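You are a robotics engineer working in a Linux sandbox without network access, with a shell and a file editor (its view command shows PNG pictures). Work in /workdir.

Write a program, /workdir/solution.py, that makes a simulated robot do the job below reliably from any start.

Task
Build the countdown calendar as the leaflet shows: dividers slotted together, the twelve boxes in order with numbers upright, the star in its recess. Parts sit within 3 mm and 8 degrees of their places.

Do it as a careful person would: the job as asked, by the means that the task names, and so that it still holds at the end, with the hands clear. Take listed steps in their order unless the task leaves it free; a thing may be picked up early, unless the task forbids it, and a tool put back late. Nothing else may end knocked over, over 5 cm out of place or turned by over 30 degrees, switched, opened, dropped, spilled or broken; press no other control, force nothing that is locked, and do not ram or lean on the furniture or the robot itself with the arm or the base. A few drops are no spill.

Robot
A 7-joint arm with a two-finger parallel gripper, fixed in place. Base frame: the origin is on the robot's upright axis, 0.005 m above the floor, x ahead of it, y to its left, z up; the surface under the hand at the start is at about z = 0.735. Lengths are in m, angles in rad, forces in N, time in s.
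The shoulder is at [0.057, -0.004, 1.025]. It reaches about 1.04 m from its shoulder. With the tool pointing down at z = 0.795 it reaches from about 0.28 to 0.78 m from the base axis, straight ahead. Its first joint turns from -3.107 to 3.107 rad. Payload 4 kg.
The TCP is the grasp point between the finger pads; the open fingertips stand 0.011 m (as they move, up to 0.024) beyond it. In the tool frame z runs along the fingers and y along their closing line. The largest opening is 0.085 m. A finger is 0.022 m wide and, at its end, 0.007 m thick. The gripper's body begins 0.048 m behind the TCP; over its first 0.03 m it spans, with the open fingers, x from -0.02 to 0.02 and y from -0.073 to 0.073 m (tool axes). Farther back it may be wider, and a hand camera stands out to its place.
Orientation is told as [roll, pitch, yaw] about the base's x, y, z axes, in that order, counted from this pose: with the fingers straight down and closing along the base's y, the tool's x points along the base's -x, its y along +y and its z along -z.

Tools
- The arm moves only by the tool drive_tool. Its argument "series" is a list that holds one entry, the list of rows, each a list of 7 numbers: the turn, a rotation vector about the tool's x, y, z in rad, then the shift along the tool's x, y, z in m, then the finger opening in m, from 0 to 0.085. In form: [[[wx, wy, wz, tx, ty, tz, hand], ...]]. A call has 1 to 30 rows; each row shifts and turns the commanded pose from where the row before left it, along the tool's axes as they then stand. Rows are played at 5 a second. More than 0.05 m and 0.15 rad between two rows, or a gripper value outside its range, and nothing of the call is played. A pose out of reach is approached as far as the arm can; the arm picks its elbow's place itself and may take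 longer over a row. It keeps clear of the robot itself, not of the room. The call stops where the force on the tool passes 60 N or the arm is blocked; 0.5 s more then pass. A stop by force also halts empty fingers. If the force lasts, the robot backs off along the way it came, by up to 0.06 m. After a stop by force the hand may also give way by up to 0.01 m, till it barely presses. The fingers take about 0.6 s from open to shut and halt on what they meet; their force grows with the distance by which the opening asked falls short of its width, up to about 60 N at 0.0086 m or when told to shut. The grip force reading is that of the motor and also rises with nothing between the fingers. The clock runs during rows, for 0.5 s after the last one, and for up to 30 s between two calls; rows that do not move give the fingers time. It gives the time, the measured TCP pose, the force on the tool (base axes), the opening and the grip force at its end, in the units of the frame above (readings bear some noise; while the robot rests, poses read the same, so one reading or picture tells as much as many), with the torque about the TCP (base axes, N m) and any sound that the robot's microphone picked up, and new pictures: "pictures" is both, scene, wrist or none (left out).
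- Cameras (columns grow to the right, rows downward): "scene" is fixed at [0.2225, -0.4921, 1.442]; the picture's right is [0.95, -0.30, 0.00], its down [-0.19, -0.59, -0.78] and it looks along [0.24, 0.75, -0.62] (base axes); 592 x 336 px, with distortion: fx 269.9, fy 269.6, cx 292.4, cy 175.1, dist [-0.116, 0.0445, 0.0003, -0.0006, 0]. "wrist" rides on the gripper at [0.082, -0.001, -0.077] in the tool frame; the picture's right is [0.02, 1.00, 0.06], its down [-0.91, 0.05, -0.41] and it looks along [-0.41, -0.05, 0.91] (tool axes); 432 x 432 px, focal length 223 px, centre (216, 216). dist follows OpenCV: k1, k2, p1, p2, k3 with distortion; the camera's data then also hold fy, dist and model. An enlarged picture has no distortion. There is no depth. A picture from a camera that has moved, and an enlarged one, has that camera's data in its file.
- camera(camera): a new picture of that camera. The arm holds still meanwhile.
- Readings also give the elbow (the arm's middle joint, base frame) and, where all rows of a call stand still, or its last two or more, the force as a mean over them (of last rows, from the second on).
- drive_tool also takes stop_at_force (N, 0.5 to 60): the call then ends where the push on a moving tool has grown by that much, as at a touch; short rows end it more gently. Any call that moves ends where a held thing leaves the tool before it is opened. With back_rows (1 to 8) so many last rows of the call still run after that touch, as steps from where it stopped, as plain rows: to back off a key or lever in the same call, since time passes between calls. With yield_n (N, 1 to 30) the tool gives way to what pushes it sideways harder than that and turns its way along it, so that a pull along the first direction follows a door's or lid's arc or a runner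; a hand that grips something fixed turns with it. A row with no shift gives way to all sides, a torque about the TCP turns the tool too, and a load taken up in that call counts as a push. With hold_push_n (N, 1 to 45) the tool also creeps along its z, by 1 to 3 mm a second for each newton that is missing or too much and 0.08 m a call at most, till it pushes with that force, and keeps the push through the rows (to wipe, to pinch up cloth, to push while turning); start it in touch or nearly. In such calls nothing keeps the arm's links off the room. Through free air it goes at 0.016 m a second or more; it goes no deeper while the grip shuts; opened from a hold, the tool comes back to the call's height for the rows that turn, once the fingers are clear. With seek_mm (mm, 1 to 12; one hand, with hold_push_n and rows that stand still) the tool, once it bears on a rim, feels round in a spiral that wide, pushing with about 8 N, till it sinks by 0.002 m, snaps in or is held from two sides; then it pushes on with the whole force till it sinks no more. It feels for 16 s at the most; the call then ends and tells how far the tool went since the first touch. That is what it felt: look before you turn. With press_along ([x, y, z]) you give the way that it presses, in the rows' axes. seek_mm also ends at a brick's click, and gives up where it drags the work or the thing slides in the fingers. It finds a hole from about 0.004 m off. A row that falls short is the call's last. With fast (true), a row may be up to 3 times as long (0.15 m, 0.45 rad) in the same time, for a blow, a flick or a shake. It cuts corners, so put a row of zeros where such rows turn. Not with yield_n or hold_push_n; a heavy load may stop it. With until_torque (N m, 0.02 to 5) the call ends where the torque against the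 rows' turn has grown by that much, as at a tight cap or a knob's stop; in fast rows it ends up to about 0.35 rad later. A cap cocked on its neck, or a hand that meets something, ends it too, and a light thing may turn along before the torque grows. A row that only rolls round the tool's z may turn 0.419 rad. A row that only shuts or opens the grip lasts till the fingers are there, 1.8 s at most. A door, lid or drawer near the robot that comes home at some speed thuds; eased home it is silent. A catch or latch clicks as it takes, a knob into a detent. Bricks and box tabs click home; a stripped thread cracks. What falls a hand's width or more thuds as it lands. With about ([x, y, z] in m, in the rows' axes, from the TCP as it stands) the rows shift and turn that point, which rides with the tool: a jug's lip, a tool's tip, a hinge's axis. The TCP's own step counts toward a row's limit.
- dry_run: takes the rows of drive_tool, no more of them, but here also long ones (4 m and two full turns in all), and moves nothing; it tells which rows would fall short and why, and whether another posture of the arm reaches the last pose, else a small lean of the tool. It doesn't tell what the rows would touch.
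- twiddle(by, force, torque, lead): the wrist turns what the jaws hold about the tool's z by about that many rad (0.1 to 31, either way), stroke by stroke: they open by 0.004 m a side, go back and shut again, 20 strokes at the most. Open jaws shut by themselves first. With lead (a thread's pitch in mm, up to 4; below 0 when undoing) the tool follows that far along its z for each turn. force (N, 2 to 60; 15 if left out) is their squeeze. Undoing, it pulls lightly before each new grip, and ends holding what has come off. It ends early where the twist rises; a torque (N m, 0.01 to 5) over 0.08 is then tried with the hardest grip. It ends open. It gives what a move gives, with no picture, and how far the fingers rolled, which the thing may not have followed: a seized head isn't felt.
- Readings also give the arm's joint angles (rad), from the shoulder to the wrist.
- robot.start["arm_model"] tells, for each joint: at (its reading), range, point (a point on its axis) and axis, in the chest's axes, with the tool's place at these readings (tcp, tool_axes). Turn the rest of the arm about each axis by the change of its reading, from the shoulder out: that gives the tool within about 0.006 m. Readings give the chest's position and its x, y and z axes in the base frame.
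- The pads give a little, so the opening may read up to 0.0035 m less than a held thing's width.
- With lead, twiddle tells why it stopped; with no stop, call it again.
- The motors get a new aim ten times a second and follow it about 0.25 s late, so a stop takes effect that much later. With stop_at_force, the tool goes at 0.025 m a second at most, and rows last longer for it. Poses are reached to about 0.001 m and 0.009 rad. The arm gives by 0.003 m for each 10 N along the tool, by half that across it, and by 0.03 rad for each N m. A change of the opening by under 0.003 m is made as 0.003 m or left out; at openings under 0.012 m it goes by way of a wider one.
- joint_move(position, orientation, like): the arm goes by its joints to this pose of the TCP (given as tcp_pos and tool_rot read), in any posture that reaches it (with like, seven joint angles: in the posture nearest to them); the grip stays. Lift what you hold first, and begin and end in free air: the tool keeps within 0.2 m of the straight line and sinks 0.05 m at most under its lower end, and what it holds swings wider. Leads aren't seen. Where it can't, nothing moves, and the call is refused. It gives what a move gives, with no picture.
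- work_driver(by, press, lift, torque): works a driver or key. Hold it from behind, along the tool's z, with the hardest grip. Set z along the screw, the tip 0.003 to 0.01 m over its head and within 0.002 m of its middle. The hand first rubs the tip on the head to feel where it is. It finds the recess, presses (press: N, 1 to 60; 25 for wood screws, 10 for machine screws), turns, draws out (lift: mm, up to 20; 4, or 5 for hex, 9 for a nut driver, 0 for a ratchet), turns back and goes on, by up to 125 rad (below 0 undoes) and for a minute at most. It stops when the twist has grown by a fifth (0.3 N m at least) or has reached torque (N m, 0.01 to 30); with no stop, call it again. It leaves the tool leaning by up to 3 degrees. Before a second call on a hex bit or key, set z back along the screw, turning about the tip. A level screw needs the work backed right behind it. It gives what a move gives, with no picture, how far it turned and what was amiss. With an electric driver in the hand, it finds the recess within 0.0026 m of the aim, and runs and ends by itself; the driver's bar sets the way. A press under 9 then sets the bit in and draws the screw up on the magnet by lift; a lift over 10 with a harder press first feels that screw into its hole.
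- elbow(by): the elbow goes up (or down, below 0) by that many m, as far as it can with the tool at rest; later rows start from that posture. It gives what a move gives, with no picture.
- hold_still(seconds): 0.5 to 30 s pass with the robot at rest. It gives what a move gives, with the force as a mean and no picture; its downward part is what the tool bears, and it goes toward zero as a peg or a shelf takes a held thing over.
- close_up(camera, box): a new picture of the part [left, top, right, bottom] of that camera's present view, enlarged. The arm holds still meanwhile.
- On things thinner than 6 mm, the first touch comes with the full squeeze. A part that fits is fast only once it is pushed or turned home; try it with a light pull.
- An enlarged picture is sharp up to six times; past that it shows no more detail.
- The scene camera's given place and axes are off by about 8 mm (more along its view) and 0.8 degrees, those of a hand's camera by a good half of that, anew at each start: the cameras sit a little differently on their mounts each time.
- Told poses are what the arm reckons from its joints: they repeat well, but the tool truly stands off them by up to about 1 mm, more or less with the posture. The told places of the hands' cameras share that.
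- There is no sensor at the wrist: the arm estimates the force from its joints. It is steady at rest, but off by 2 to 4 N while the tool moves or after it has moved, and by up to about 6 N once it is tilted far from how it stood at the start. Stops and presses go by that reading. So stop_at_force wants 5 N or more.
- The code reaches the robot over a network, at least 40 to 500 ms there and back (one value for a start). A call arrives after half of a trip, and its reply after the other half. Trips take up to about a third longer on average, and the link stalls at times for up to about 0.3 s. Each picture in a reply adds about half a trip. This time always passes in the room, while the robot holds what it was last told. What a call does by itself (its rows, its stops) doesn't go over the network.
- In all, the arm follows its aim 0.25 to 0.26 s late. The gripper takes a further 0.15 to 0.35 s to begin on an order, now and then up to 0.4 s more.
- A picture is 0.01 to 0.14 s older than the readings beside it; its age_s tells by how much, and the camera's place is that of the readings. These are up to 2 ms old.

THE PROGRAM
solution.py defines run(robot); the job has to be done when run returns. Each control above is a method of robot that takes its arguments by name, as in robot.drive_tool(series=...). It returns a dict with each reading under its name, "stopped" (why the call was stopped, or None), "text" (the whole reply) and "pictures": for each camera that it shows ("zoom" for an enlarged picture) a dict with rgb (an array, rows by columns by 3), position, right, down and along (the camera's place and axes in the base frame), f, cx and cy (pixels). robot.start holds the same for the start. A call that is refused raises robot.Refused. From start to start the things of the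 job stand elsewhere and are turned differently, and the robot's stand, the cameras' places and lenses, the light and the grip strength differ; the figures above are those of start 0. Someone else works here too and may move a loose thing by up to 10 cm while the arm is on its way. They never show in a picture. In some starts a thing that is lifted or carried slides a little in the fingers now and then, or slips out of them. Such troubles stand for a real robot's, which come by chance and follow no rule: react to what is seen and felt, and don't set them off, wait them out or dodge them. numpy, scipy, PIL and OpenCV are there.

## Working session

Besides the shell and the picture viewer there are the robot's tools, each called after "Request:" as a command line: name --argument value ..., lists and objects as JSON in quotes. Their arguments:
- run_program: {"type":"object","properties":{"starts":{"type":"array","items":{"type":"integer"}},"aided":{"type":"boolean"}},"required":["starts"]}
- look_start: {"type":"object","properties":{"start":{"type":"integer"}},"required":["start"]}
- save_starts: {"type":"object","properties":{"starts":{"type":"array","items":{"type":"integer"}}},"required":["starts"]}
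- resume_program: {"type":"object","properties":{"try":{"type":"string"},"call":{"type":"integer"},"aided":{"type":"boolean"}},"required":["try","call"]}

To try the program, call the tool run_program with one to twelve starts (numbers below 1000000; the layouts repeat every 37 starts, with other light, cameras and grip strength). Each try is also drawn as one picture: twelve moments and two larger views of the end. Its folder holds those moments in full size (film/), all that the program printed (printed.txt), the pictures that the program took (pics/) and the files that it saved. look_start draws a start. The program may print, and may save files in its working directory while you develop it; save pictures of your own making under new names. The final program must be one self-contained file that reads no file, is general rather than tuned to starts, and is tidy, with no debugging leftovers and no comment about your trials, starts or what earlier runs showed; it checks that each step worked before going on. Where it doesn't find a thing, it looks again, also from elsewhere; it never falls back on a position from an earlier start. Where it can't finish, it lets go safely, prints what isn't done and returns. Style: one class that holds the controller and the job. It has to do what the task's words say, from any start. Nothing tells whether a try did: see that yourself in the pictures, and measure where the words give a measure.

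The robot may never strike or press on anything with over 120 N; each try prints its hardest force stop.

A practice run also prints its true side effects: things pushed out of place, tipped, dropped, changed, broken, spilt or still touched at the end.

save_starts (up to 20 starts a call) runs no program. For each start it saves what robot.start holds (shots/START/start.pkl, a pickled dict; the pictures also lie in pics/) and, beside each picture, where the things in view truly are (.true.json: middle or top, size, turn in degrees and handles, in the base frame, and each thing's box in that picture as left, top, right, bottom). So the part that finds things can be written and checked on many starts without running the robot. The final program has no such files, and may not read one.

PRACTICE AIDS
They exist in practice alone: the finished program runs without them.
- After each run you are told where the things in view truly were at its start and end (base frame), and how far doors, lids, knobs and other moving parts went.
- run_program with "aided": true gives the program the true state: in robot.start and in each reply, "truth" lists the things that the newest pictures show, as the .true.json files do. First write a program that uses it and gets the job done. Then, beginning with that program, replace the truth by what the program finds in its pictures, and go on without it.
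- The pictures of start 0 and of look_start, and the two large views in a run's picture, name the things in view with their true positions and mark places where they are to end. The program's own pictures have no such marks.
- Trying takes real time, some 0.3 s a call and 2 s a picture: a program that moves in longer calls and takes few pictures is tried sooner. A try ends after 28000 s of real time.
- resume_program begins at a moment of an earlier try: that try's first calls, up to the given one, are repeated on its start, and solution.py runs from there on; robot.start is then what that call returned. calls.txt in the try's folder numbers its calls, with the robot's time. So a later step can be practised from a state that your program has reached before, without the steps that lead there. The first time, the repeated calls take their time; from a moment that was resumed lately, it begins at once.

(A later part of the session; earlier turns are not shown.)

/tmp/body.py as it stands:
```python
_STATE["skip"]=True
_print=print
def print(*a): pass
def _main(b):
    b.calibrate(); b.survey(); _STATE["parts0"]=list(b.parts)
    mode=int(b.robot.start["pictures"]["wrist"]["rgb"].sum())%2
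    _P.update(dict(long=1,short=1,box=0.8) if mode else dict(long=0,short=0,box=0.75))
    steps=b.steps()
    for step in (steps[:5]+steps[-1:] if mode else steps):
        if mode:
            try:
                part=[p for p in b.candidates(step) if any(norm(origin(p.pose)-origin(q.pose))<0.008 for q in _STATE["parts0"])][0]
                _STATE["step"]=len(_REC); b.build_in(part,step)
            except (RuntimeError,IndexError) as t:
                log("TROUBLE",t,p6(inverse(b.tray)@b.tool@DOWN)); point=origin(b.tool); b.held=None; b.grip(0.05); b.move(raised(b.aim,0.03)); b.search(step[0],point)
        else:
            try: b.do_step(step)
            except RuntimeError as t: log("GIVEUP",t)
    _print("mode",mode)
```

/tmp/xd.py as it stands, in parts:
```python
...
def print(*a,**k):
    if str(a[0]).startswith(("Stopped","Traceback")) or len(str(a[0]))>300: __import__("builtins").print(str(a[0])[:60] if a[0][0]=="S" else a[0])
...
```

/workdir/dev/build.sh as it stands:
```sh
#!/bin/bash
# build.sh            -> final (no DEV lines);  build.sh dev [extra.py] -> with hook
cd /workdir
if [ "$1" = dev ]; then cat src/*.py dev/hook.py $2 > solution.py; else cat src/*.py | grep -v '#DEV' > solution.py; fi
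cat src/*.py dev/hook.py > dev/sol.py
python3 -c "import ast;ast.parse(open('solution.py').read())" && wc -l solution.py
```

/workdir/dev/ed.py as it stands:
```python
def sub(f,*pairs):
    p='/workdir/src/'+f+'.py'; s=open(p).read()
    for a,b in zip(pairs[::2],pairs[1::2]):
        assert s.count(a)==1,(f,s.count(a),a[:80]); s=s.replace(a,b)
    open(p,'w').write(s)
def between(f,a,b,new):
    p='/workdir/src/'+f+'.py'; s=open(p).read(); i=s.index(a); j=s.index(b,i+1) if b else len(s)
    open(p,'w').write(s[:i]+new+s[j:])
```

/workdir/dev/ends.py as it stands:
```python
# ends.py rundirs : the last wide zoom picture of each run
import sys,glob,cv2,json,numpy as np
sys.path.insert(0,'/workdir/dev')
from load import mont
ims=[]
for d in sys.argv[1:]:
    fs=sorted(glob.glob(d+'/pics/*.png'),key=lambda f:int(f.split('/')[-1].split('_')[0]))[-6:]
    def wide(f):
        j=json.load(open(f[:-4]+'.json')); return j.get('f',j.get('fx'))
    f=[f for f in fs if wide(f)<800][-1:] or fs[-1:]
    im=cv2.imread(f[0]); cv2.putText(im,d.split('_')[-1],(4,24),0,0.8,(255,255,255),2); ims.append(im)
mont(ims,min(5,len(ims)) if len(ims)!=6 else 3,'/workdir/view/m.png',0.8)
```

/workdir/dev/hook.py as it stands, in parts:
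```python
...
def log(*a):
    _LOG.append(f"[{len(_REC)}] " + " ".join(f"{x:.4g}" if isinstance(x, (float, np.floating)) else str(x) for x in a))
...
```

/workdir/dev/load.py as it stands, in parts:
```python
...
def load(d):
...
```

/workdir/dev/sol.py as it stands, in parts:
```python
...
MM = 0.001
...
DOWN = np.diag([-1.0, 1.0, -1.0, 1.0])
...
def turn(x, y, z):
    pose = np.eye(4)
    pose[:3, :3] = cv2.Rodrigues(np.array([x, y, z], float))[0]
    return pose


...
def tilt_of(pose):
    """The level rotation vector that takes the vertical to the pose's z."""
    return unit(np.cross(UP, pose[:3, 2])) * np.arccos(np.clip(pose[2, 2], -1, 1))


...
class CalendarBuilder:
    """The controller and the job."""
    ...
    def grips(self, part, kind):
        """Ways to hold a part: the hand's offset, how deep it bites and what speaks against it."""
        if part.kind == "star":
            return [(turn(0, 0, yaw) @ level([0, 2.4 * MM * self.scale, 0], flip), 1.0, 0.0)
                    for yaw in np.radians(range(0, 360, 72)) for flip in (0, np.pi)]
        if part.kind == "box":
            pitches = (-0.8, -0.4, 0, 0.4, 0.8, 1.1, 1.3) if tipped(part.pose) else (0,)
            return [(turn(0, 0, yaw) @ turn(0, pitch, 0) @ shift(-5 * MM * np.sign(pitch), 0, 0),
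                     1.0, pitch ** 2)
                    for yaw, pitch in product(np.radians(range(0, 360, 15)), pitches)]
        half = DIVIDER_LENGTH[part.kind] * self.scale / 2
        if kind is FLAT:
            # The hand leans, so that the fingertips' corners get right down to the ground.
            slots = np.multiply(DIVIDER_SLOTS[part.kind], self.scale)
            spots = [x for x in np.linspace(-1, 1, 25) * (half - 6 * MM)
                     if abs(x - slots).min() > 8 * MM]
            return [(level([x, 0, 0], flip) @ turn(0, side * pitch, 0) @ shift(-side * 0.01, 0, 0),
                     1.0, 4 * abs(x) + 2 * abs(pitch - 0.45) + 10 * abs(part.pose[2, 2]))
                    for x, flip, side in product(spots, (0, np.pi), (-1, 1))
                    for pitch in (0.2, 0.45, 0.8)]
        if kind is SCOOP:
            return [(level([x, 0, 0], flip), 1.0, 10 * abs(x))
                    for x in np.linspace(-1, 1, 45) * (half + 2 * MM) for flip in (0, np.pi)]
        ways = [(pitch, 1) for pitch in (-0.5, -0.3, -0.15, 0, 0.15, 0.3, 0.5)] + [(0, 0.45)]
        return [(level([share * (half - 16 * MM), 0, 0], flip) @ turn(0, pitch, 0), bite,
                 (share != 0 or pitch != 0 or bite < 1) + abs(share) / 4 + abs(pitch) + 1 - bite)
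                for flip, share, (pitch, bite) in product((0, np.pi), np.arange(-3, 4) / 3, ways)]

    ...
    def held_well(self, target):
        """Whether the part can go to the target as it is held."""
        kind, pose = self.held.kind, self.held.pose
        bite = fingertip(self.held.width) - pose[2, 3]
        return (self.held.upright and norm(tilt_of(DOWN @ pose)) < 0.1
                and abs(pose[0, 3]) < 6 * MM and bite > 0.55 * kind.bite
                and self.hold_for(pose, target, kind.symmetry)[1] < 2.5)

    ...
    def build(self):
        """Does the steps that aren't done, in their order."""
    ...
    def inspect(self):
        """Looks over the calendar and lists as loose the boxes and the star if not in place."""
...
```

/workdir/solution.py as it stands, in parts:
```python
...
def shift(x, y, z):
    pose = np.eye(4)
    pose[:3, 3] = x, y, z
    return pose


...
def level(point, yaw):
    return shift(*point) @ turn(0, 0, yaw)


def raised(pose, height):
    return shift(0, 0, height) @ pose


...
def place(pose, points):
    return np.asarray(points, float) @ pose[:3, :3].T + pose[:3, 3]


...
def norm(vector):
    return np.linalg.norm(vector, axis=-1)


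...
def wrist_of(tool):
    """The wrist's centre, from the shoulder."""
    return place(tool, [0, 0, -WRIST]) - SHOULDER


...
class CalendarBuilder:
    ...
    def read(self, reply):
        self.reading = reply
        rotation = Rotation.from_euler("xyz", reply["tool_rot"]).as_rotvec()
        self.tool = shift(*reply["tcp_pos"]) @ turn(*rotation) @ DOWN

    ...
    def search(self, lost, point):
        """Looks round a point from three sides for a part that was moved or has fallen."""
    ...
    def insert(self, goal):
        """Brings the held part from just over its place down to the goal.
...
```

```bash
cd /workdir && python3 - <<'E'
import glob,re,numpy as np,sys
sys.path.insert(0,'.')
import solution as S
rows={}
for f in glob.glob('runs/*/log.txt'):
    for l in open(f,errors='ignore'):
        if ' calib' in l or l.startswith('calib'):
            x=[float(v) for v in re.findall(r'-?\d+\.\d*(?:e-?\d+)?',l.split('calib')[1])[:5]]
            k=int(f.split('start')[1].split('/')[0])
            T=S.level(x[:3],x[3]); sc=x[4]
            out=[]
            for p,up in (([0,S.RECESS_Y*sc,0.025],0.04),([-.066*sc,.044*sc,0.025],.04),([.066*sc,.044*sc,0.025],.04)):
                tool=S.shift(*S.place(T,p))@S.DOWN
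                out.append(S.norm(S.wrist_of(S.raised(tool,up))))
            rows[k]=(k%37,np.round(x,3),np.round(out,3)); break
for k,v in sorted(rows.items(),key=lambda kv:-kv[1][2][0])[:16]: print(k,*v)
E
cat dev/mkres.py; cat dev/hook.py
```

```text
# mkres.py rundir call [body.py] -> builds solution.py for resume_program at that call (state restored from the run's files)
import sys,pickle,base64,re,os; sys.path.insert(0,'/workdir/dev')
os.system('/workdir/dev/build.sh dev >/dev/null')
from load import *
d=sys.argv[1]; call=int(sys.argv[2]); R=pickle.load(open(d+'/rec.pkl','rb')); b=builder(R)
opts=dict(a.split('=') for a in sys.argv[3:] if '=' in a); body=[a for a in sys.argv[3:] if '=' not in a]
if 'lists' in R['extra']:
    L=[l for l in R['extra']['lists'].values() if l['call']<=call][-1]
else:
    n=int(opts['step']); b.loose=surveyed(d)
    for i in range(n):
        p=b.unlist(b.steps[i]); p.pose=b.tray@b.steps[i].spot; b.placed[i]=p
    L=dict(loose=b.loose,placed=b.placed,tray=b.tray)
blob=base64.b64encode(pickle.dumps(dict(R['state'],**L))).decode()
open('/tmp/x.py','w').write(f'''
import base64
_OLD=_pk.loads(base64.b64decode("{blob}"))
_STATE.update({ {k:eval(v) for k,v in opts.items()} })
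_STATE["until"]=len(_OLD["placed"])+_STATE.get("n",1)
_init=CalendarBuilder.__init__
def _i(self,robot):
    robot.start=dict(robot.start); robot.start["pictures"]=robot.r.camera(camera="wrist")["pictures"]; _init(self,robot)
    self.__dict__.update(_OLD); self.models={{k:edge_model(k,self.scale) for k in ("tray","long","short","box","star")}}; self.steps=self.leaflet(); self.bodies={{k:edge_model(k,self.scale,True) for k in KINDS}}
    self.gap=robot.start["finger_gap"].__round__(3)
    if _STATE.get("slip",1): self.slip=origin(self.tool)
CalendarBuilder.__init__=_i
def _main(b): b.build()
'''+"".join(open(f).read() for f in body))
os.system('/workdir/dev/build.sh dev /tmp/x.py')


# ---- dev hook
import pickle as _pk, traceback as _tb, time as _tm
np.set_printoptions(precision=4, suppress=True, linewidth=200)
_LOG = []; _REC = []; _VIEWS = []; _STATE = {}
def log(*a):
    _LOG.append(f"[{len(_REC)}] " + " ".join(f"{x:.4g}" if isinstance(x, (float, np.floating)) else str(x) for x in a))
def p6(T): return np.r_[origin(T) * 1000, np.degrees(rotvec(T))].round(2)
class _Rec:
    def __init__(s, r): s.r = r; s.start = r.start; s.Refused = r.Refused
    def __getattr__(s, n):
        def f(**k):
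            o = getattr(s.r, n)(**k)
            q = dict(o); q["pictures"] = {c: {a: b for a, b in p.items() if a != "rgb"} for c, p in o.get("pictures", {}).items()}
            _REC.append((n, k, q))
            if o.get("stopped"): log("STOP", o["stopped"][:90], o.get("force"), o.get("finger_gap"))
            for key in o:
                if key not in _KEYS: log("KEY", key, o[key])
            return o
        return f
_KEYS = {'stopped', 'text', 'clock', 'tcp_pos', 'tool_rot', 'force', 'wrist_torque', 'finger_gap', 'grasp_force', 'joint angles', 'elbow', "joints allow a turn about the tool's z of", 'chest position', 'chest axes', 'pictures', 'taken', 'truth', 'mean force', 'stops so far'}
class _K(set):
    def __contains__(s, k): return set.__contains__(s, k) or 'times; it has' in k or k.startswith('stopped in')
_KEYS = _K(_KEYS)
_view_of = CalendarBuilder.view_of
def _vo(self, picture, on_hand=True):
    import sys
    v = _view_of(self, picture, on_hand); fr = sys._getframe(1); names = []
    while fr and len(names) < 5: names.append(fr.f_code.co_name); fr = fr.f_back
    v.call = len(_REC)
    _VIEWS.append(dict(call=len(_REC), by=names, f=v.f, told=v.told, camera=v.camera, centre=v.centre, tool=v.tool, gap=self.reading["finger_gap"], fingers=cv2.imencode(".png", v.fingers)[1], sum=int(picture["rgb"].sum())))
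    return v
CalendarBuilder.view_of = _vo
def run(robot):
    b = CalendarBuilder(_Rec(robot)); t0 = _tm.time()
    try:
        _main(b)
    except Exception:
        log(_tb.format_exc()); print(_tb.format_exc()[-600:])
    finally:
        log("real time", _tm.time() - t0, "cpu", _tm.process_time())
        open("log.txt", "w").write("\n".join(_LOG) + "\n")
        _pk.dump(dict(rec=_REC, views=_VIEWS, state={k: v for k, v in vars(b).items() if k in ("tray", "scale", "mount", "mount_error", "mat")}, extra=_STATE), open("rec.pkl", "wb"))
def _main(b): b.run()
def _bare(p): return SimpleNamespace(**{**vars(p), "views": []})
def _lists(b): return dict(loose=[_bare(p) for p in b.loose], placed={k: _bare(p) for k, p in b.placed.items()}, tray=b.tray, call=len(_REC))Traceback (most recent call last):
  File "<stdin>", line 10, in <module>
IndexError: list index out of range
```

```bash
cd /workdir && cat > dev/t_reach.py <<'E'
import glob,re,numpy as np,sys,json
sys.path.insert(0,'/workdir')
import solution as S
rows={}; done={}
for f in glob.glob('runs/*/log.txt'):
    txt=open(f,errors='ignore').read(); k=int(f.split('start')[1].split('/')[0].split('_')[0])
    if 'inspect' in txt: done.setdefault(k%37,[]).append(k)
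    m=re.search(r'\] calib \[([^\]]*)',txt)
    if m:
        x=[float(v) for v in m.group(1).split()[:5]]
        T=S.level(x[:3],x[3]); sc=x[4]; out=[]
        for p,up in (([0,S.RECESS_Y*sc,0.025],0.04),([-.066*sc,.044*sc,0.025],.04),([.066*sc,.044*sc,0.025],.04)):
            tool=S.shift(*S.place(T,p))@S.DOWN
            out.append(S.norm(S.wrist_of(S.raised(tool,up))))
        rows[k%37]=(k,np.round(x,3),np.round(out,3))
for k,v in sorted(rows.items(),key=lambda kv:-kv[1][2][0])[:10]: print(k,*v,done.get(k))
full=set(done)|{k%37 for k in (166,167,168,169,170,171,172,173,174,175,180,197)}
print('never run whole:',sorted(set(range(37))-full))
E
python3 dev/t_reach.py; ls shots | head -50 | tr '\n' ' '; ls shots/3 shots/3/pics; python3 - <<'E'
import json,glob,numpy as np
out=[]
for k in range(37):
    f=glob.glob(f'/workdir/shots/{k}/pics/*scene.true.json')
    if not f: continue
    j=json.load(open(f[0])); th=j if isinstance(j,list) else j.get('things',j)
    L=[t['middle'] for t in th if 'long' in t.get('name','')]; Sh=[t['middle'] for t in th if 'short' in t.get('name','')]
    if L and Sh:
        c=(np.mean(L,0)+np.mean(Sh,0))/2; out.append((round(float(np.hypot(c[0]-.06,c[1])),3),k))
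print(sorted(out)[::-1])
E
```

```text
21 95 [ 0.429  0.521  0.782 -0.615  0.996] [0.75  0.698 0.698] None
32 106 [ 0.364  0.531  0.77  -0.551  0.956] [0.718 0.669 0.666] [143]
4 41 [ 0.427  0.483  0.771 -0.71   0.968] [0.714 0.667 0.66 ] [78, 152]
12 86 [ 0.506  0.4    0.785 -0.896  0.948] [0.707 0.661 0.655] None
19 93 [ 0.492  0.402  0.784 -0.867  0.932] [0.697 0.65  0.645] None
13 161 [ 0.424  0.46   0.782 -0.904  0.986] [0.696 0.659 0.632] [161]
3 40 [ 0.52   0.35   0.782 -1.017  0.988] [0.689 0.644 0.632] [151]
9 157 [ 0.45   0.428  0.777 -0.775  0.958] [0.687 0.639 0.635] [157]
17 165 [ 0.458  0.4    0.769 -1.003  0.952] [0.668 0.632 0.607] [165]
14 162 [ 0.484  0.368  0.778 -0.948  0.925] [0.667 0.623 0.613] [162]
never run whole: [0, 1, 5, 6, 7, 8, 15, 28, 29, 30, 31, 33, 34, 35, 36]
0 1 10 11 12 13 14 15 16 17 18 19 2 20 21 22 23 24 25 26 27 28 29 3 30 31 32 33 34 35 36 4 5 6 7 8 9 shots/3:
pics
start.pkl

shots/3/pics:
000_scene.json
000_scene.png
000_scene.true.json
000_wrist.json
000_wrist.png
000_wrist.true.jsonTraceback (most recent call last):
  File "<stdin>", line 7, in <module>
KeyError: 'middle'
```

```bash
cd /workdir && for d in runs/0{1,2,3}*; do sed -n '/===== star/,$p' $d/log.txt 2>/dev/null | grep -a "gripped\|\] hold\|sunk\|\] look" | sed "s|^|${d#runs/} |" ; done | sed 's/array(//g; s/  */ /g' | awk '{print}' | grep -a -A3 "gripped" | cut -c1-210 | grep -av "^--" | grep -a "gripped\|hold" | tail -60
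```

```text
011_start5 [350] gripped 0.0372 0.03727 83 [0.4, 0.3, -1.0] [ 0.2 -0.44 -0.06 -0.32 0.07 0.32]
011_start5 [353] hold 0.9756 40 [-0.377 -0.2625 -0.0337] [ 0.1835 -0.3987 0.0698] [-0.6056 -2.5442 12.6234]
011_start8 [378] gripped 0.0364 0.03633 60.7 [3.1, 0.7, 0.3] [-0.06 0.03 0.01 -0.09 -0.02 -0.14]
011_start8 [381] hold 0.9487 37 [ 0.6475 -0.1228 0.0988] [-0.1885 -1.2149 -1.3664] [ 0.7141 -2.3468 13.0411]
013_start0 [336] gripped -0.02642 17.4 [-0.2, -1.4, 0.3] [ 0.33 -1.19 -0.41 0. 0.23 -0.15]
013_start0 [339] hold 1 45 [-0.2353 0.3197 0.1997] [ 0.1048 0.4081 -0.1965] [-0.6161 -1.935 13.3721]
013_start22 [367] gripped 0.2076 24 [-0.8, 1.0, 2.7] [ 0.1 0.13 0.48 0. 0. -0.19]
013_start22 [370] hold 0.9259 25 [-0.1691 -0.7543 -0.082 ] [-0.2617 -0.4658 0.0116] [-0.2587 -3.0008 12.2545]
013_start23 [484] gripped -0.1219 20.4 [-0.1, 0.8, -0.7] [-0.22 0.07 -0.21 0.11 -0. -0.08]
013_start23 [487] hold 0.8222 37 [ 2.0511 -0.5692 0.6317] [0.1363 0.3373 3.2778] [ 2.2718 1.7525 13.1941]
014_start40 [340] gripped -0.04875 20.6 [-0.4, 1.1, 1.4] [ 0.31 -0.29 -0.12 -0.22 0.03 -0.35]
014_start40 [343] hold 1 44 [-0.4147 0.1748 0.9568] [ 0.1249 -0.0047 -0.3766] [-0.3613 -2.2456 14.1185]
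014_start48 [390] gripped -0.3176 15.8 [0.4, -0.7, 1.1] [-0.23 0.04 -0.63 0. 0. 0.26]
014_start48 [393] hold 0.9762 41 [-0.2949 -0.1201 0.7275] [-0.0152 -0.4567 -0.3503] [-0.0777 -2.5089 13.2842]
014_start50 [347] gripped -0.1486 21.9 [0.9, -0.2, 1.9] [ 0.03 -0.01 0.09 0.11 -0. -0.05]
014_start50 [350] hold 0.9091 40 [-0.0037 0.2846 1.0625] [-0.1211 0.236 -1.3634] [-0.0363 -2.0755 13.0846]
014_start57 [390] gripped 0.01618 35.8 [0.8, 0.4, 2.0] [-0.65 -0.55 -0.29 -0.06 0.09 -0.01]
014_start57 [393] hold 0.9111 41 [-0.9051 0.2482 -0.19 ] [ 0.0404 1.0325 -0.5578] [ 0.3366 -2.1625 15.2105]
014_start57 [402] gripped 0.01618 35.1 [1.5, 1.0, 0.6] [ 0.04 0.01 -0.07 0.11 0.11 -0.15]
014_start57 [405] hold 0.9524 40 [1.4992 0.0891 0.2201] [ 0.1789 -0.0943 -3.5086] [ 1.4428 -2.1568 13.1122]
017_start42 [489] gripped -0.1281 29.5 [-0.3, -1.0, 0.9] [ 0.29 -0.09 -0.64 -0. -0.11 -0.02]
017_start42 [492] hold 1 42 [-0.1426 -0.2909 0.8722] [-0.1906 -0.0618 -1.2822] [-0.4016 -2.5763 14.089 ]
017_start43 [470] gripped -0.3895 22.9 [0.7, 1.0, 1.4] [-0.25 -0.38 0.08 0. 0.17 -0.09]
017_start43 [486] gripped 0.01051 22.8 [1.0, 1.2, 2.9] [-0.14 0.1 -0.02 -0. -0.11 -0.19]
017_start43 [489] hold 0.9318 41 [-1.0399 0.3987 0.5387] [ 0.419 0.9903 -0.5518] [-0.8719 -1.9762 12.5709]
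021_start78 [366] gripped -0.02333 16.2 [0.0, -0.4, 2.8] [ -3.39 -0.5 13.13 6.76 4.2 -107.62]
021_start78 [369] hold 0.9333 42 [-0.9821 -0.7765 0.8174] [ 0.4426 -0.0239 -0.0675] [-1.0401 2.1494 14.0335]
021_start78 [377] gripped -0.02333 15.8 [-0.6, -0.2, 2.8] [ -2.41 0.84 12.15 0.14 0.26 -108.2 ]
021_start78 [380] hold 0.8444 38 [-0.5118 -0.4243 -0.0121] [0.0954 0.3458 0.3205] [-0.6099 2.1585 12.137 ]
021_start97 [346] gripped 0.149 16.6 [2.5, -2.0, 3.1] [ -0.28 2.66 12.5 -0. -0. -179.88]
021_start97 [349] hold 1 44 [ 0.365 -0.6708 0.3605] [-0.086 0.3973 1.1924] [ 0.6346 1.9912 12.8622]
031_start143 [439] gripped 0.327 20.7 [1.2, 0.3, 1.5] [ 0.1 -2.56 13.45 6.19 3.21 -143.69]
031_start143 [455] gripped 0.327 20.1 [-0.8, 0.8, 1.9] [ -3.57 -0.47 13.95 5.33 2.54 -108.11]
031_start143 [458] hold 0.9302 40 [-0.5521 0.0238 -0.0018] [-0.0555 0.3007 0.2556] [-0.2066 2.9902 14.0331]
034_start150 [446] gripped 0.04488 21 [1.3, 0.0, -0.1] [ 0.33 2.4 12.23 0. 0. 179.95]
034_start150 [449] hold 0.9302 40 [ 0.0128 -0.0913 1.037 ] [0.2258 0.1005 0.7044] [-0.3135 2.3074 13.2626]
034_start151 [406] gripped 0.2378 29.1 [1.6, 1.5, 2.0] [ -1.51 -4.26 14.9 16.49 5.35 -139.74]
034_start151 [409] hold 0.8936 42 [-1.0783 0.7504 -0.4551] [ 0.47 1.263 -4.1607] [-0.7442 -1.702 14.9308]
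034_start151 [417] gripped 0.2378 27.5 [0.8, 1.2, 3.9] [ 1.71 -2. 11.93 0.1 0.19 -143.81]
034_start151 [420] hold 1 46 [-0.2333 0.7771 1.26 ] [ 0.1195 -0.4492 -0.1797] [-0.456 -1.8135 13.1885]
034_start157 [359] gripped -0.05198 24.4 [0.2, -1.2, 0.6] [ -0.95 -3.27 14.72 13.37 3.12 -143.2 ]
034_start157 [362] hold 0.8182 36 [ 0.0602 -0.2866 0.3421] [ 0.297 0.9378 -0.406 ] [ 0.0592 -2.6326 15.3118]
034_start157 [370] gripped -0.05198 24.7 [-2.1, -0.9, 0.6] [ 1.42 -1.68 12.65 0.14 0.05 -143.74]
034_start157 [373] hold 1 41 [ 0.1699 -0.57 0.3514] [-0.015 0.2572 -0.0417] [-0.008 -2.7705 13.0036]
034_start158 [372] gripped 0.3221 32.3 [-0.8, 0.5, -0.2] [ 1.55 -1.3 13.01 -0.14 -0.05 -143.76]
034_start158 [375] hold 0.8723 41 [-0.8144 -0.16 1.8739] [ 0.048 -0.7965 -0.6572] [-1.2729 -2.1228 14.8833]
038_start152 [372] gripped 0.2097 19.3 [-0.2, -1.1, 0.6] [ -3.07 -0.89 14.44 6.7 4.29 -107.93]
038_start152 [375] hold 0.9348 43 [ 0.1237 -0.5794 1.1123] [ 0.36 -0.2994 0.8054] [ 0.2007 1.9462 15.6602]
038_start152 [383] gripped 0.2097 18.3 [0.0, -0.9, 1.8] [ -2.51 1.36 13.07 -0. -0. -108.07]
038_start152 [386] hold 0.9333 42 [-0.0546 -0.8477 0.8132] [-0.1122 0.8046 0.3177] [-0.5701 1.958 13.8845]
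038_start159 [362] gripped -0.2222 24.1 [-0.7, -0.7, -1.3] [ -2.37 0.99 11.62 0.08 -0.11 -108.17]
038_start159 [365] hold 1 44 [-0.7516 -0.4061 1.2208] [ 0.2421 -0.2259 0.8992] [-0.95 2.1209 12.8425]
038_start161 [359] gripped -0.2586 25.5 [0.3, -1.7, 0.5] [ -2.04 1.39 12.09 0.16 -0.22 -108.17]
038_start161 [362] hold 0.9524 40 [-1.0239 0.3926 1.1375] [-0.135 -0.7873 -0.0647] [-1.7062 2.6949 13.2227]
038_start162 [434] gripped 0.2423 17.7 [1.1, -0.7, 1.4] [ 1.01 -1.76 13.4 0.02 -0.07 -143.68]
038_start162 [437] hold 1 45 [-1.2341 0.0161 0.9745] [-0.0423 -0.3195 -1.1637] [-1.0088 -2.0188 14.3698]
038_start164 [371] gripped -0.2235 24.7 [2.1, -0.2, 0.4] [ 1.64 -1.86 12.08 -0. -0. -144.08]
038_start164 [374] hold 0.9302 40 [-0.8008 -0.437 -0.2394] [ 0.1446 0.0741 -0.499 ] [-1.0364 -2.91 11.8428]
038_start165 [352] gripped 0.3852 43.9 [-2.0, -1.1, 0.6] [ 1.3 -2.07 13.35 0.14 0.05 -144.07]
038_start165 [355] hold 1 47 [-1.0984 0.7277 1.2622] [-0.1916 -0.3366 -0.8654] [-0.9567 -1.7125 14.6172]
```

```bash
cd /workdir && python3 - <<'E'
import sys; sys.path.insert(0,'dev')
from ed import *
sub('g_job',
'''            return [(turn(0, 0, yaw) @ level([0, 2.4 * MM * self.scale, 0], flip), 1.0, 0.0)
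                    for yaw in np.radians(range(0, 360, 72)) for flip in (0, np.pi)]
''',
'''            # A leaning hand reaches a recess that lies too far out for an upright one.
            middle = [0, 2.4 * MM * self.scale, 0]
            return [(turn(0, 0, yaw) @ level(middle, flip) @ turn(0, pitch, 0), 1.0, 2 * abs(pitch))
                    for yaw, flip in product(np.radians(range(0, 360, 72)), (0, np.pi))
                    for pitch in (-0.2, -0.12, 0, 0.12, 0.2)]
''',
'''        return (self.held.upright and norm(tilt_of(DOWN @ pose)) < 0.1
''',
'''        most_lean = 0.22 if self.held.part.kind == "star" else 0.1
        return (self.held.upright and norm(tilt_of(DOWN @ pose)) < most_lean
''')
E
dev/build.sh dev; awk 'length>100 && !/#DEV/' src/*.py
```

```text
1722 solution.py
```

Request:
run_program --starts '[169,206,189,188]'

```text
start 169: the program ran to its end; ended at 725 s after 400 calls; force stops 0; side effects: none; picture: runs/040_start169/film.png
truly, at the start (base frame, m): long divider middle [0.271, 0.703, 0.764], turned 145.0 degrees; long divider middle [0.302, 0.748, 0.764], turned 145.0 degrees; short divider middle [0.634, 0.423, 0.764], turned 145.0 degrees; short divider middle [0.673, 0.466, 0.764], turned 147.0 degrees; short divider middle [0.679, 0.486, 0.764], turned 145.0 degrees; green countdown box middle [0.474, 0.356, 0.77], turned 175.0 degrees; white countdown box middle [0.225, 0.612, 0.77], turned 88.0 degrees; gold countdown box middle [0.652, 0.331, 0.77], turned -117.0 degrees; pink countdown box middle [0.29, 0.561, 0.77], turned 144.0 degrees; blue countdown box middle [0.651, 0.209, 0.77], turned -6.0 degrees; red countdown box middle [0.405, 0.395, 0.77], turned 177.0 degrees; teal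 countdown box middle [0.087, 0.683, 0.77], turned -134.0 degrees; cream countdown box middle [0.27, 0.501, 0.77], turned 176.0 degrees; yellow countdown box middle [0.182, 0.557, 0.77], turned 121.0 degrees; purple countdown box middle [0.057, 0.592, 0.77], turned 123.0 degrees; silver countdown box middle [0.546, 0.305, 0.77], turned -94.0 degrees
truly, at the end (base frame, m): long divider middle [0.443, 0.54, 0.768], turned 146.0 degrees; long divider middle [0.418, 0.504, 0.768], turned -34.0 degrees; short divider middle [0.395, 0.547, 0.768], turned -124.0 degrees; short divider middle [0.466, 0.497, 0.768], turned -124.0 degrees; short divider middle [0.43, 0.522, 0.768], turned -124.0 degrees; green countdown box middle [0.402, 0.595, 0.774], turned -34.0 degrees; white countdown box middle [0.437, 0.57, 0.774], turned -34.0 degrees; gold countdown box middle [0.472, 0.546, 0.774], turned -34.0 degrees; pink countdown box middle [0.509, 0.521, 0.774], turned -34.0 degrees; blue countdown box middle [0.376, 0.559, 0.774], turned -34.0 degrees; red countdown box middle [0.413, 0.534, 0.774], turned -35.0 degrees; teal countdown box middle [0.448, 0.51, 0.774], turned -35.0 degrees; cream countdown box middle [0.484, 0.485, 0.774], turned -34.0 degrees; yellow countdown box middle [0.352, 0.523, 0.774], turned -35.0 degrees; purple countdown box middle [0.388, 0.498, 0.774], turned -34.0 degrees; silver countdown box middle [0.423, 0.474, 0.774], turned -34.0 degrees

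start 206: the program ran to its end; ended at 645 s after 384 calls; force stops 0; side effects: none; picture: runs/040_start206/film.png
truly, at the start (base frame, m): long divider middle [0.271, 0.703, 0.764], turned 145.0 degrees; long divider middle [0.302, 0.748, 0.764], turned 145.0 degrees; short divider middle [0.634, 0.423, 0.764], turned 145.0 degrees; short divider middle [0.673, 0.466, 0.764], turned 147.0 degrees; short divider middle [0.679, 0.486, 0.764], turned 145.0 degrees; green countdown box middle [0.474, 0.356, 0.77], turned 175.0 degrees; white countdown box middle [0.225, 0.612, 0.77], turned 88.0 degrees; gold countdown box middle [0.653, 0.331, 0.77], turned -117.0 degrees; pink countdown box middle [0.291, 0.561, 0.77], turned 144.0 degrees; blue countdown box middle [0.651, 0.209, 0.77], turned -6.0 degrees; red countdown box middle [0.405, 0.395, 0.77], turned 176.0 degrees; teal countdown box middle [0.087, 0.683, 0.77], turned -134.0 degrees; cream countdown box middle [0.27, 0.501, 0.77], turned 176.0 degrees; yellow countdown box middle [0.182, 0.557, 0.77], turned 121.0 degrees; purple countdown box middle [0.057, 0.592, 0.77], turned 123.0 degrees; silver countdown box middle [0.546, 0.305, 0.77], turned -94.0 degrees
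truly, at the end (base frame, m): long divider middle [0.443, 0.54, 0.768], turned 145.0 degrees; long divider middle [0.418, 0.504, 0.768], turned -35.0 degrees; short divider middle [0.395, 0.547, 0.768], turned -125.0 degrees; short divider middle [0.467, 0.497, 0.768], turned -125.0 degrees; short divider middle [0.431, 0.522, 0.768], turned -124.0 degrees; green countdown box middle [0.401, 0.595, 0.774], turned -35.0 degrees; white countdown box middle [0.438, 0.571, 0.774], turned -35.0 degrees; gold countdown box middle [0.473, 0.546, 0.774], turned -34.0 degrees; pink countdown box middle [0.509, 0.521, 0.774], turned -35.0 degrees; blue countdown box middle [0.376, 0.559, 0.774], turned -35.0 degrees; red countdown box middle [0.413, 0.534, 0.774], turned -35.0 degrees; teal countdown box middle [0.448, 0.51, 0.774], turned -35.0 degrees; cream countdown box middle [0.484, 0.485, 0.774], turned -35.0 degrees; yellow countdown box middle [0.352, 0.523, 0.774], turned -34.0 degrees; purple countdown box middle [0.388, 0.498, 0.774], turned -34.0 degrees; silver countdown box middle [0.423, 0.474, 0.774], turned -34.0 degrees
212 box 4: the fingers missed it

start 189: the program ran to its end; ended at 575 s after 385 calls; force stops 0; side effects: none; picture: runs/040_start189/film.png
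truly, at the start (base frame, m): long divider middle [0.288, 0.662, 0.754], turned 144.0 degrees; long divider middle [0.307, 0.709, 0.754], turned 141.0 degrees; short divider middle [0.614, 0.366, 0.754], turned -41.0 degrees; short divider middle [0.642, 0.399, 0.754], turned 139.0 degrees; short divider middle [0.671, 0.431, 0.754], turned 139.0 degrees; green countdown box middle [0.388, 0.35, 0.76], turned -94.0 degrees; white countdown box middle [0.16, 0.747, 0.759], turned 126.0 degrees; gold countdown box middle [0.177, 0.548, 0.76], turned -55.0 degrees; pink countdown box middle [0.532, 0.238, 0.76], turned 38.0 degrees; blue countdown box middle [0.484, 0.287, 0.76], turned -131.0 degrees; red countdown box middle [0.286, 0.593, 0.76], turned 142.0 degrees; teal countdown box middle [0.326, 0.399, 0.76], turned 118.0 degrees; cream countdown box middle [0.621, 0.154, 0.76], turned -28.0 degrees; yellow countdown box middle [0.145, 0.671, 0.76], turned 107.0 degrees; purple countdown box middle [0.219, 0.479, 0.76], turned -137.0 degrees; silver countdown box middle [0.526, 0.362, 0.76], turned 113.0 degrees
truly, at the end (base frame, m): long divider middle [0.442, 0.501, 0.758], turned 139.0 degrees; long divider middle [0.414, 0.468, 0.758], turned 139.0 degrees; short divider middle [0.396, 0.512, 0.758], turned 49.0 degrees; short divider middle [0.46, 0.457, 0.758], turned -131.0 degrees; short divider middle [0.428, 0.484, 0.758], turned -131.0 degrees; green countdown box middle [0.408, 0.559, 0.763], turned -40.0 degrees; white countdown box middle [0.44, 0.531, 0.763], turned -40.0 degrees; gold countdown box middle [0.472, 0.503, 0.763], turned -40.0 degrees; pink countdown box middle [0.505, 0.475, 0.763], turned -41.0 degrees; blue countdown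 box middle [0.38, 0.527, 0.763], turned -41.0 degrees; red countdown box middle [0.412, 0.499, 0.763], turned -41.0 degrees; teal countdown box middle [0.444, 0.471, 0.763], turned -41.0 degrees; cream countdown box middle [0.476, 0.443, 0.763], turned -41.0 degrees; yellow countdown box middle [0.352, 0.494, 0.763], turned -41.0 degrees; purple countdown box middle [0.384, 0.466, 0.763], turned -41.0 degrees; silver countdown box middle [0.416, 0.438, 0.763], turned -40.0 degrees

start 188: the program ran to its end; ended at 641 s after 368 calls; force stops 0; side effects: none; picture: runs/040_start188/film.png
truly, at the start (base frame, m): long divider middle [0.448, 0.578, 0.764], turned 122.0 degrees; long divider middle [0.495, 0.607, 0.764], turned 122.0 degrees; short divider middle [0.667, 0.178, 0.764], turned 122.0 degrees; short divider middle [0.705, 0.201, 0.764], turned 122.0 degrees; short divider middle [0.742, 0.225, 0.764], turned 122.0 degrees; green countdown box middle [0.388, 0.36, 0.77], turned 119.0 degrees; white countdown box middle [0.496, 0.137, 0.77], turned -87.0 degrees; gold countdown box middle [0.462, 0.189, 0.77], turned 115.0 degrees; pink countdown box middle [0.585, 0.022, 0.77], turned 9.0 degrees; blue countdown box middle [0.316, 0.427, 0.77], turned 119.0 degrees; red countdown box middle [0.305, 0.496, 0.77], turned 105.0 degrees; teal countdown box middle [0.239, 0.507, 0.77], turned -37.0 degrees; cream countdown box middle [0.645, -0.009, 0.77], turned -37.0 degrees; yellow countdown box middle [0.451, 0.478, 0.77], turned -23.0 degrees; purple countdown box middle [0.357, 0.535, 0.77], turned -122.0 degrees; silver countdown box middle [0.234, 0.577, 0.77], turned -144.0 degrees
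truly, at the end (base frame, m): long divider middle [0.54, 0.361, 0.768], turned 122.0 degrees; long divider middle [0.503, 0.338, 0.768], turned 122.0 degrees; short divider middle [0.498, 0.387, 0.768], turned -148.0 degrees; short divider middle [0.544, 0.313, 0.768], turned -148.0 degrees; short divider middle [0.521, 0.35, 0.768], turned -148.0 degrees; green countdown box middle [0.524, 0.428, 0.773], turned -58.0 degrees; white countdown box middle [0.546, 0.39, 0.773], turned -58.0 degrees; gold countdown box middle [0.569, 0.354, 0.773], turned -58.0 degrees; pink countdown box middle [0.593, 0.317, 0.773], turned -58.0 degrees; blue countdown box middle [0.486, 0.405, 0.773], turned -58.0 degrees; red countdown box middle [0.51, 0.369, 0.773], turned -58.0 degrees; teal countdown box middle [0.533, 0.331, 0.773], turned -57.0 degrees; cream countdown box middle [0.555, 0.295, 0.773], turned -59.0 degrees; yellow countdown box middle [0.45, 0.382, 0.773], turned -58.0 degrees; purple countdown box middle [0.472, 0.346, 0.773], turned -58.0 degrees; silver countdown box middle [0.495, 0.309, 0.773], turned -59.0 degrees
```

```bash
cd /workdir && python3 dev/ends.py runs/040_* && for d in runs/040_*; do echo == $d; sed -n '/===== star/,$p' $d/log.txt | grep -av "inspect [1-9]\|real time" | sed 's/array(//g; s/  */ /g' | cut -c1-170; done
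```

```text
== runs/040_start169
[380] ===== star 0
[380] grasp 0.2666 0.01059 [ -0.26 -3.14 13.1 8.64 2.81 -143.78] 0.04696 0
[382] look star (0, 0.92, [ 0.3, -0. , 0. , 0. , 0. , -0.2]), [365.9, -75. , -15.9, 0. , 0. , 20.6]))
[382] grasp 0.2666 0.007922 [ -0.26 -3.14 13.1 8.64 2.81 -143.78] 0.04696 0
[385] gripped -0.06154 18.3 [1.0, 1.4, 0.2] [ -0.03 -2.81 13.2 8.72 2.53 -143.6 ]
[388] hold 0.9024 37 [ 0.0656 -0.2496 1.2112] [ 0.0209 -0.1165 -0.4063] [ 0.152 -2.5689 14.5197]
[389] tray 0.9659 85 [-0.43 -0.18 0.44 0.01 0.02 -0.1 ]
[391] feel 0 0 [-0.4274 0.0069 0.6172] [1.4, 2.3, 0.6] [-0.36, 0.13, 0.13]
[392] sunk [-0.2274 0.0069 -0.1132] [1.4, 2.2, 0.6]
[394] grasp 0.2751 -0.322 [ -2.05 2.39 13.1 -10.79 0. 179.68] 0.04696 0
[396] look star (0, 0.96, [-0. , 0.7, -0.9, 1.5, -0.5, -0.3]), [ -0.7, 100.3, 12. , 1.6, 0.6, 71.7]))
[398] inspect 0 (1.0, [ 1.19, -0.21, -0.2 , -1.15, -0.11, 0.3 ]))
[398] ===== box 12
[398] grasp 0.003133 0.1259 [ 0. 0. 14.15 0. -0. -90. ] 0.02977 0
[400] look box (12, 0.97, [ 0.4, 0.6, -0.2, 0. , 0. , 0.1]), [ 65.3, -42.9, 12.3, 0.1, 0.1, 0.2]))
== runs/040_start188
[344] ===== star 0
[344] grasp 0.2424 -0.1315 [ 0.52 -2.75 12.99 4.78 2.28 -143.93] 0.04671 0
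[346] look star (0, 1.0, [ 0. , -0.2, 0. , 0. , 0. , 0. ]), [371.7, 98.6, -15.8, 0. , 0. , 21. ]))
[346] grasp 0.2408 -0.1306 [ 0.52 -2.75 12.99 4.78 2.28 -143.93] 0.04671 0
[349] gripped 0.1865 31.5 [1.2, 0.7, -0.4] [ 0.21 -2.46 12.64 4.73 2.1 -143.77]
[352] hold 1 46 [-0.5816 -0.3135 1.2084] [ 0.093 -0.5182 -1.1002] [-0.16 -2.3052 13.9021]
[353] tray 0.8889 120 [ 0.42 0.6 -0.06 0. 0. -0.03]
[355] feel 0 0 [ 0.0649 -0.0363 0.0835] [0.9, 0.5, 1.1] [0.0, 0.04, 0.14]
[357] sunk [ 0.0649 -0.4363 2.8214] [1.5, -0.3, -0.2]
[358] feel 0 0 [0.3 0.2 1.4] [1.1, -0.4, 1.8] [-0.09, 0.05, 0.07]
[359] feel 0 1.3 [-0.189 -0.3622 -0.2 ] [0.9, -1.6, -0.3] [-0.11, 0.04, 0.24]
[360] sunk [-0.4351 0.5637 0.5214] [0.9, -1.4, 1.0]
[362] grasp 0.1485 0.8617 [ -2.25 0.73 12.04 -0. -0. -108. ] 0.04671 0
[364] look star (0, 0.92, [ 0.3, 0.8, -0.7, 0.3, -0.2, -0.1]), [ -0.7, 100. , 12.2, 0.4, 0. , 71.9]))
[366] inspect 0 (1.0, [ 0.51, 0.62, -0.76, -0.83, -0.52, 0.07]))
[366] ===== box 12
[366] grasp 0.0001031 0.02241 [ -0. 0. 14.22 0. -0. -90. ] 0.02963 0
[368] look box (12, 0.98, [-0.6, -0.1, 0.3, -0. , -0. , 0.2]), [ 64.6, -43.1, 12.4, 0. , 0. , 0.1]))
== runs/040_start189
[359] ===== star 0
[359] grasp 0.2187 0.06275 [ -2.97 -1.23 13.75 6.76 4.29 -107.85] 0.04578 0
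[361] look star (0, 1.0, [-0.5, 2. , 0. , 0. , 0. , -0.1]), [316.5, 104.6, -15.4, 0. , 0. , 0.3]))
[361] grasp 0.2096 0.05971 [ -2.96 -1.23 13.74 6.75 4.31 -107.85] 0.04578 0
[364] gripped 0.62 25.4 [0.7, 0.6, 1.9] [ -3.22 -1.37 13.68 6.68 4.54 -107.72]
[367] hold 0.913 42 [-0.4844 -0.0685 1.6853] [ 0.3018 0.564 -0.1097] [ 0.1444 2.51 15.5385]
[368] tray 0.8901 81 [-1.2 0.57 -0.24 -0.01 0.02 0.05]
[371] feel 0 0 [0.5296 0.3162 0.2937] [0.8, 0.3, 0.6] [-0.13, 0.05, 0.02]
[373] sunk [0.3296 0.1162 2.3126] [0.9, -0.5, 0.9]
[374] feel 0 0 [-0.1 0.1 1.7] [-0.1, -1.0, 3.6] [-0.07, 0.18, 0.05]
[375] feel 0 1.3 [-0.7526 -0.6814 1.6 ] [-1.6, -2.7, 4.8] [-0.08, 0.24, 0.11]
[376] feel -1 0.8 [ 0.3357 -0.9785 1.6 ] [-0.4, -2.7, 4.7] [-0.07, 0.28, 0.15]
[377] feel -1.3 -0.3 [ 1.0465 -0.3128 1.6 ] [0.7, -2.6, 4.3] [-0.02, 0.27, 0.15]
[378] feel -0.6 -1.2 [ 0.194 -0.3857 -0.4 ] [0.6, 0.3, 1.4] [-0.08, 0.18, 0.1]
[379] sunk [-0.6704 -0.3838 0.3126] [0.8, 0.5, 1.2]
[381] grasp 0.1284 0.2603 [ 2.2 0.71 12.4 0. 0. -72. ] 0.04578 0
[383] look star (0, 0.96, [-0.1, -0.4, -0.6, 2.4, -0.4, -0.5]), [-0.1, 96.7, 12. , 2.4, -0.4, -0.5]))
[385] inspect 0 (1.0, [ 0.47, -0.37, 0.37, -1.17, 0.04, -0.29]))
== runs/040_start206
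[366] ===== star 0
[366] grasp 0.2662 0.01007 [ -0.26 -3.14 13.1 8.64 2.81 -143.78] 0.04696 0
[368] look star (0, 0.92, [ 0.6, -0.3, -3. , 2.2, -1. , -0.2]), [366.4, -75. , -16.5, 2.2, -0.7, 20.6]))
[368] grasp 0.2767 0.01734 [ -0.26 -3.14 13.1 8.64 2.81 -143.78] 0.04696 0
[371] gripped 0.1368 17.2 [-1.4, -0.8, -0.2] [ -0.23 -3.35 13.05 8.68 2.99 -143.75]
[374] hold 0.9333 42 [-0.0535 0.1256 0.9973] [-0.2427 -1.9187 -0.2789] [ 0.5078 -2.4098 14.2084]
[375] tray 0.885 100 [-0.1 -0.1 0. -0. 0.01 -0.16]
[377] feel 0 0 [-0.6288 -0.008 0.0158] [-0.1, -0.1, -0.5] [0.07, -0.05, 0.13]
[378] sunk [-0.3288 0.092 0.4856] [-1.4, -0.4, -0.4]
[380] grasp 0.2752 -0.3229 [ -2.05 2.39 13.1 -10.79 0. 179.68] 0.04696 0
[382] look star (0, 1.0, [-0.6, 0.2, -0.8, 1. , -0.4, 0.4]), [-0.4, 99.6, 12.2, 1.1, 0.3, 72.4]))
[384] inspect 0 (1.0, [-0.35, 0.23, 1.74, -0.93, -0.55, 0.24]))
```

View /workdir/view/m.png

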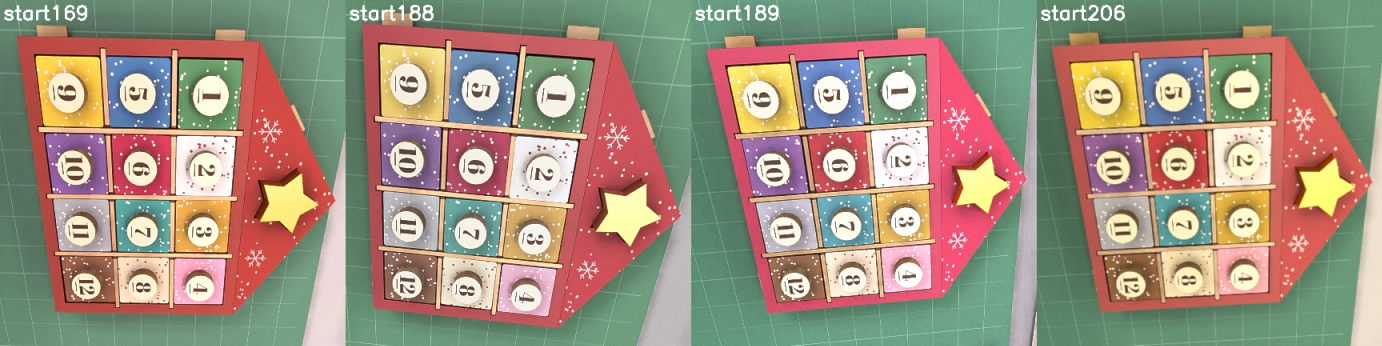

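```bash
cd /workdir && cat > /tmp/b1.py <<'E'
_hw=CalendarBuilder.held_well
def _main(b):
    _c=CalendarBuilder.carry; n=[0]
    def c(self,part,target):
        n[0]+=1
        CalendarBuilder.held_well=(lambda s,t:False) if n[0]==1 else _hw
        return _c(self,part,target)
    CalendarBuilder.carry=c
    b.build(); b.inspect()
E
python3 dev/mkres.py runs/040_start206 366 slip=0 /tmp/b1.py
```

```text
1744 solution.py
```

Request:
resume_program --try "040_start206" --call 366

```text
start 206: the program ran to its end; ended at 662 s after 30 calls; force stops 0; side effects: none; picture: runs/041_start206/film.png
truly, at the start (base frame, m): long divider middle [0.271, 0.703, 0.764], turned 145.0 degrees; long divider middle [0.302, 0.748, 0.764], turned 145.0 degrees; short divider middle [0.634, 0.423, 0.764], turned 145.0 degrees; short divider middle [0.673, 0.466, 0.764], turned 147.0 degrees; short divider middle [0.679, 0.486, 0.764], turned 145.0 degrees; green countdown box middle [0.474, 0.356, 0.77], turned 175.0 degrees; white countdown box middle [0.225, 0.612, 0.77], turned 88.0 degrees; gold countdown box middle [0.653, 0.331, 0.77], turned -117.0 degrees; pink countdown box middle [0.291, 0.561, 0.77], turned 144.0 degrees; blue countdown box middle [0.651, 0.209, 0.77], turned -6.0 degrees; red countdown box middle [0.405, 0.395, 0.77], turned 176.0 degrees; teal countdown box middle [0.087, 0.683, 0.77], turned -134.0 degrees; cream countdown box middle [0.27, 0.501, 0.77], turned 176.0 degrees; yellow countdown box middle [0.182, 0.557, 0.77], turned 121.0 degrees; purple countdown box middle [0.057, 0.592, 0.77], turned 123.0 degrees; silver countdown box middle [0.546, 0.305, 0.77], turned -94.0 degrees
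truly, at the end (base frame, m): long divider middle [0.443, 0.54, 0.768], turned 145.0 degrees; long divider middle [0.418, 0.504, 0.768], turned -35.0 degrees; short divider middle [0.395, 0.547, 0.768], turned -125.0 degrees; short divider middle [0.467, 0.497, 0.768], turned -125.0 degrees; short divider middle [0.431, 0.522, 0.768], turned -124.0 degrees; green countdown box middle [0.401, 0.595, 0.774], turned -35.0 degrees; white countdown box middle [0.438, 0.571, 0.774], turned -35.0 degrees; gold countdown box middle [0.473, 0.546, 0.774], turned -34.0 degrees; pink countdown box middle [0.509, 0.521, 0.774], turned -35.0 degrees; blue countdown box middle [0.376, 0.559, 0.774], turned -35.0 degrees; red countdown box middle [0.413, 0.534, 0.774], turned -35.0 degrees; teal countdown box middle [0.448, 0.51, 0.774], turned -35.0 degrees; cream countdown box middle [0.484, 0.485, 0.774], turned -35.0 degrees; yellow countdown box middle [0.352, 0.523, 0.774], turned -34.0 degrees; purple countdown box middle [0.388, 0.498, 0.774], turned -34.0 degrees; silver countdown box middle [0.423, 0.474, 0.774], turned -34.0 degrees
```

```bash
cd /workdir && d=$(ls -d runs/041_*); grep -av "inspect [1-9]\|real time" $d/log.txt | sed 's/array(//g; s/  */ /g' | cut -c1-170
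```

```text
[0] ===== star 0
[0] grasp 0.2662 0.01007 [ -0.26 -3.14 13.1 8.64 2.81 -143.78] 0.04696 0
[2] look star (0, 1.0, [ 0.5, 0.1, -3. , 2.4, -1.1, -0.2]), [366.2, -74.7, -16.5, 2.3, -0.8, 20.6]))
[2] grasp 0.2775 0.01692 [ -0.26 -3.14 13.1 8.64 2.81 -143.78] 0.04696 0
[5] gripped 0.1368 17.8 [-1.9, 0.0, -0.1] [ -0.91 -3.5 12.65 8.25 2.81 -144.13]
[8] hold 0.9778 44 [-0.809 -0.0984 1.1203] [ 0.0087 -1.1484 -0.0076] [ 0.4999 -2.3761 14.0076]
[9] set down [-0.18 -0.18 0.24 -0.19 0.08 -0.04] [-1.0, -1.1, -1.0] [0.981, 1.126, 0.274, 0.733, -0.255, 1.173, 0.014]
[11] grasp 0.2673 -0.08406 [ -0.26 -3.14 13.1 8.64 2.81 -143.78] 0.04696 0
[13] look star (0, 0.96, [ 0. , 0.1, 0. , 0. , -0. , 1.6]), [43.7, 83.3, 17.9, 0. , 0. , 46.6]))
[13] grasp 0.2669 -0.05463 [ -0.26 -3.14 13.1 8.64 2.81 -143.78] 0.04696 0
[16] gripped -0.1632 16.8 [-1.6, 0.2, 3.0] [ 0.46 -3.69 13.96 8.43 2.73 -143.86]
[19] hold 0.9111 41 [-0.0977 0.7698 0.6309] [0.1138 0.6628 0.2981] [ 0.052 -2.4923 14.7087]
[20] tray 0.8761 99 [-0.21 -0.37 0.08 0. 0.01 -0.15]
[22] feel 0 0 [-0.2857 0.2652 0.1362] [-1.2, -0.8, 0.7] [0.07, -0.25, 0.19]
[23] sunk [-0.1857 0.3652 0.206 ] [-1.4, -0.3, 0.2]
[25] grasp 0.2752 -0.3229 [ -2.05 2.39 13.1 -10.79 0. 179.68] 0.04696 0
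[27] look star (0, 1.0, [-0.1, 0.4, -0.7, 1. , -0.4, 0.3]), [ -0.5, 100.1, 12.2, 1.2, 0.2, 72.3]))
[29] inspect 0 (0.96, [-0.95, 0.4 , 2.42, -0.89, -0.76, 0.21]))
```

```bash
cd /workdir && dev/build.sh dev
```

```text
1722 solution.py
```

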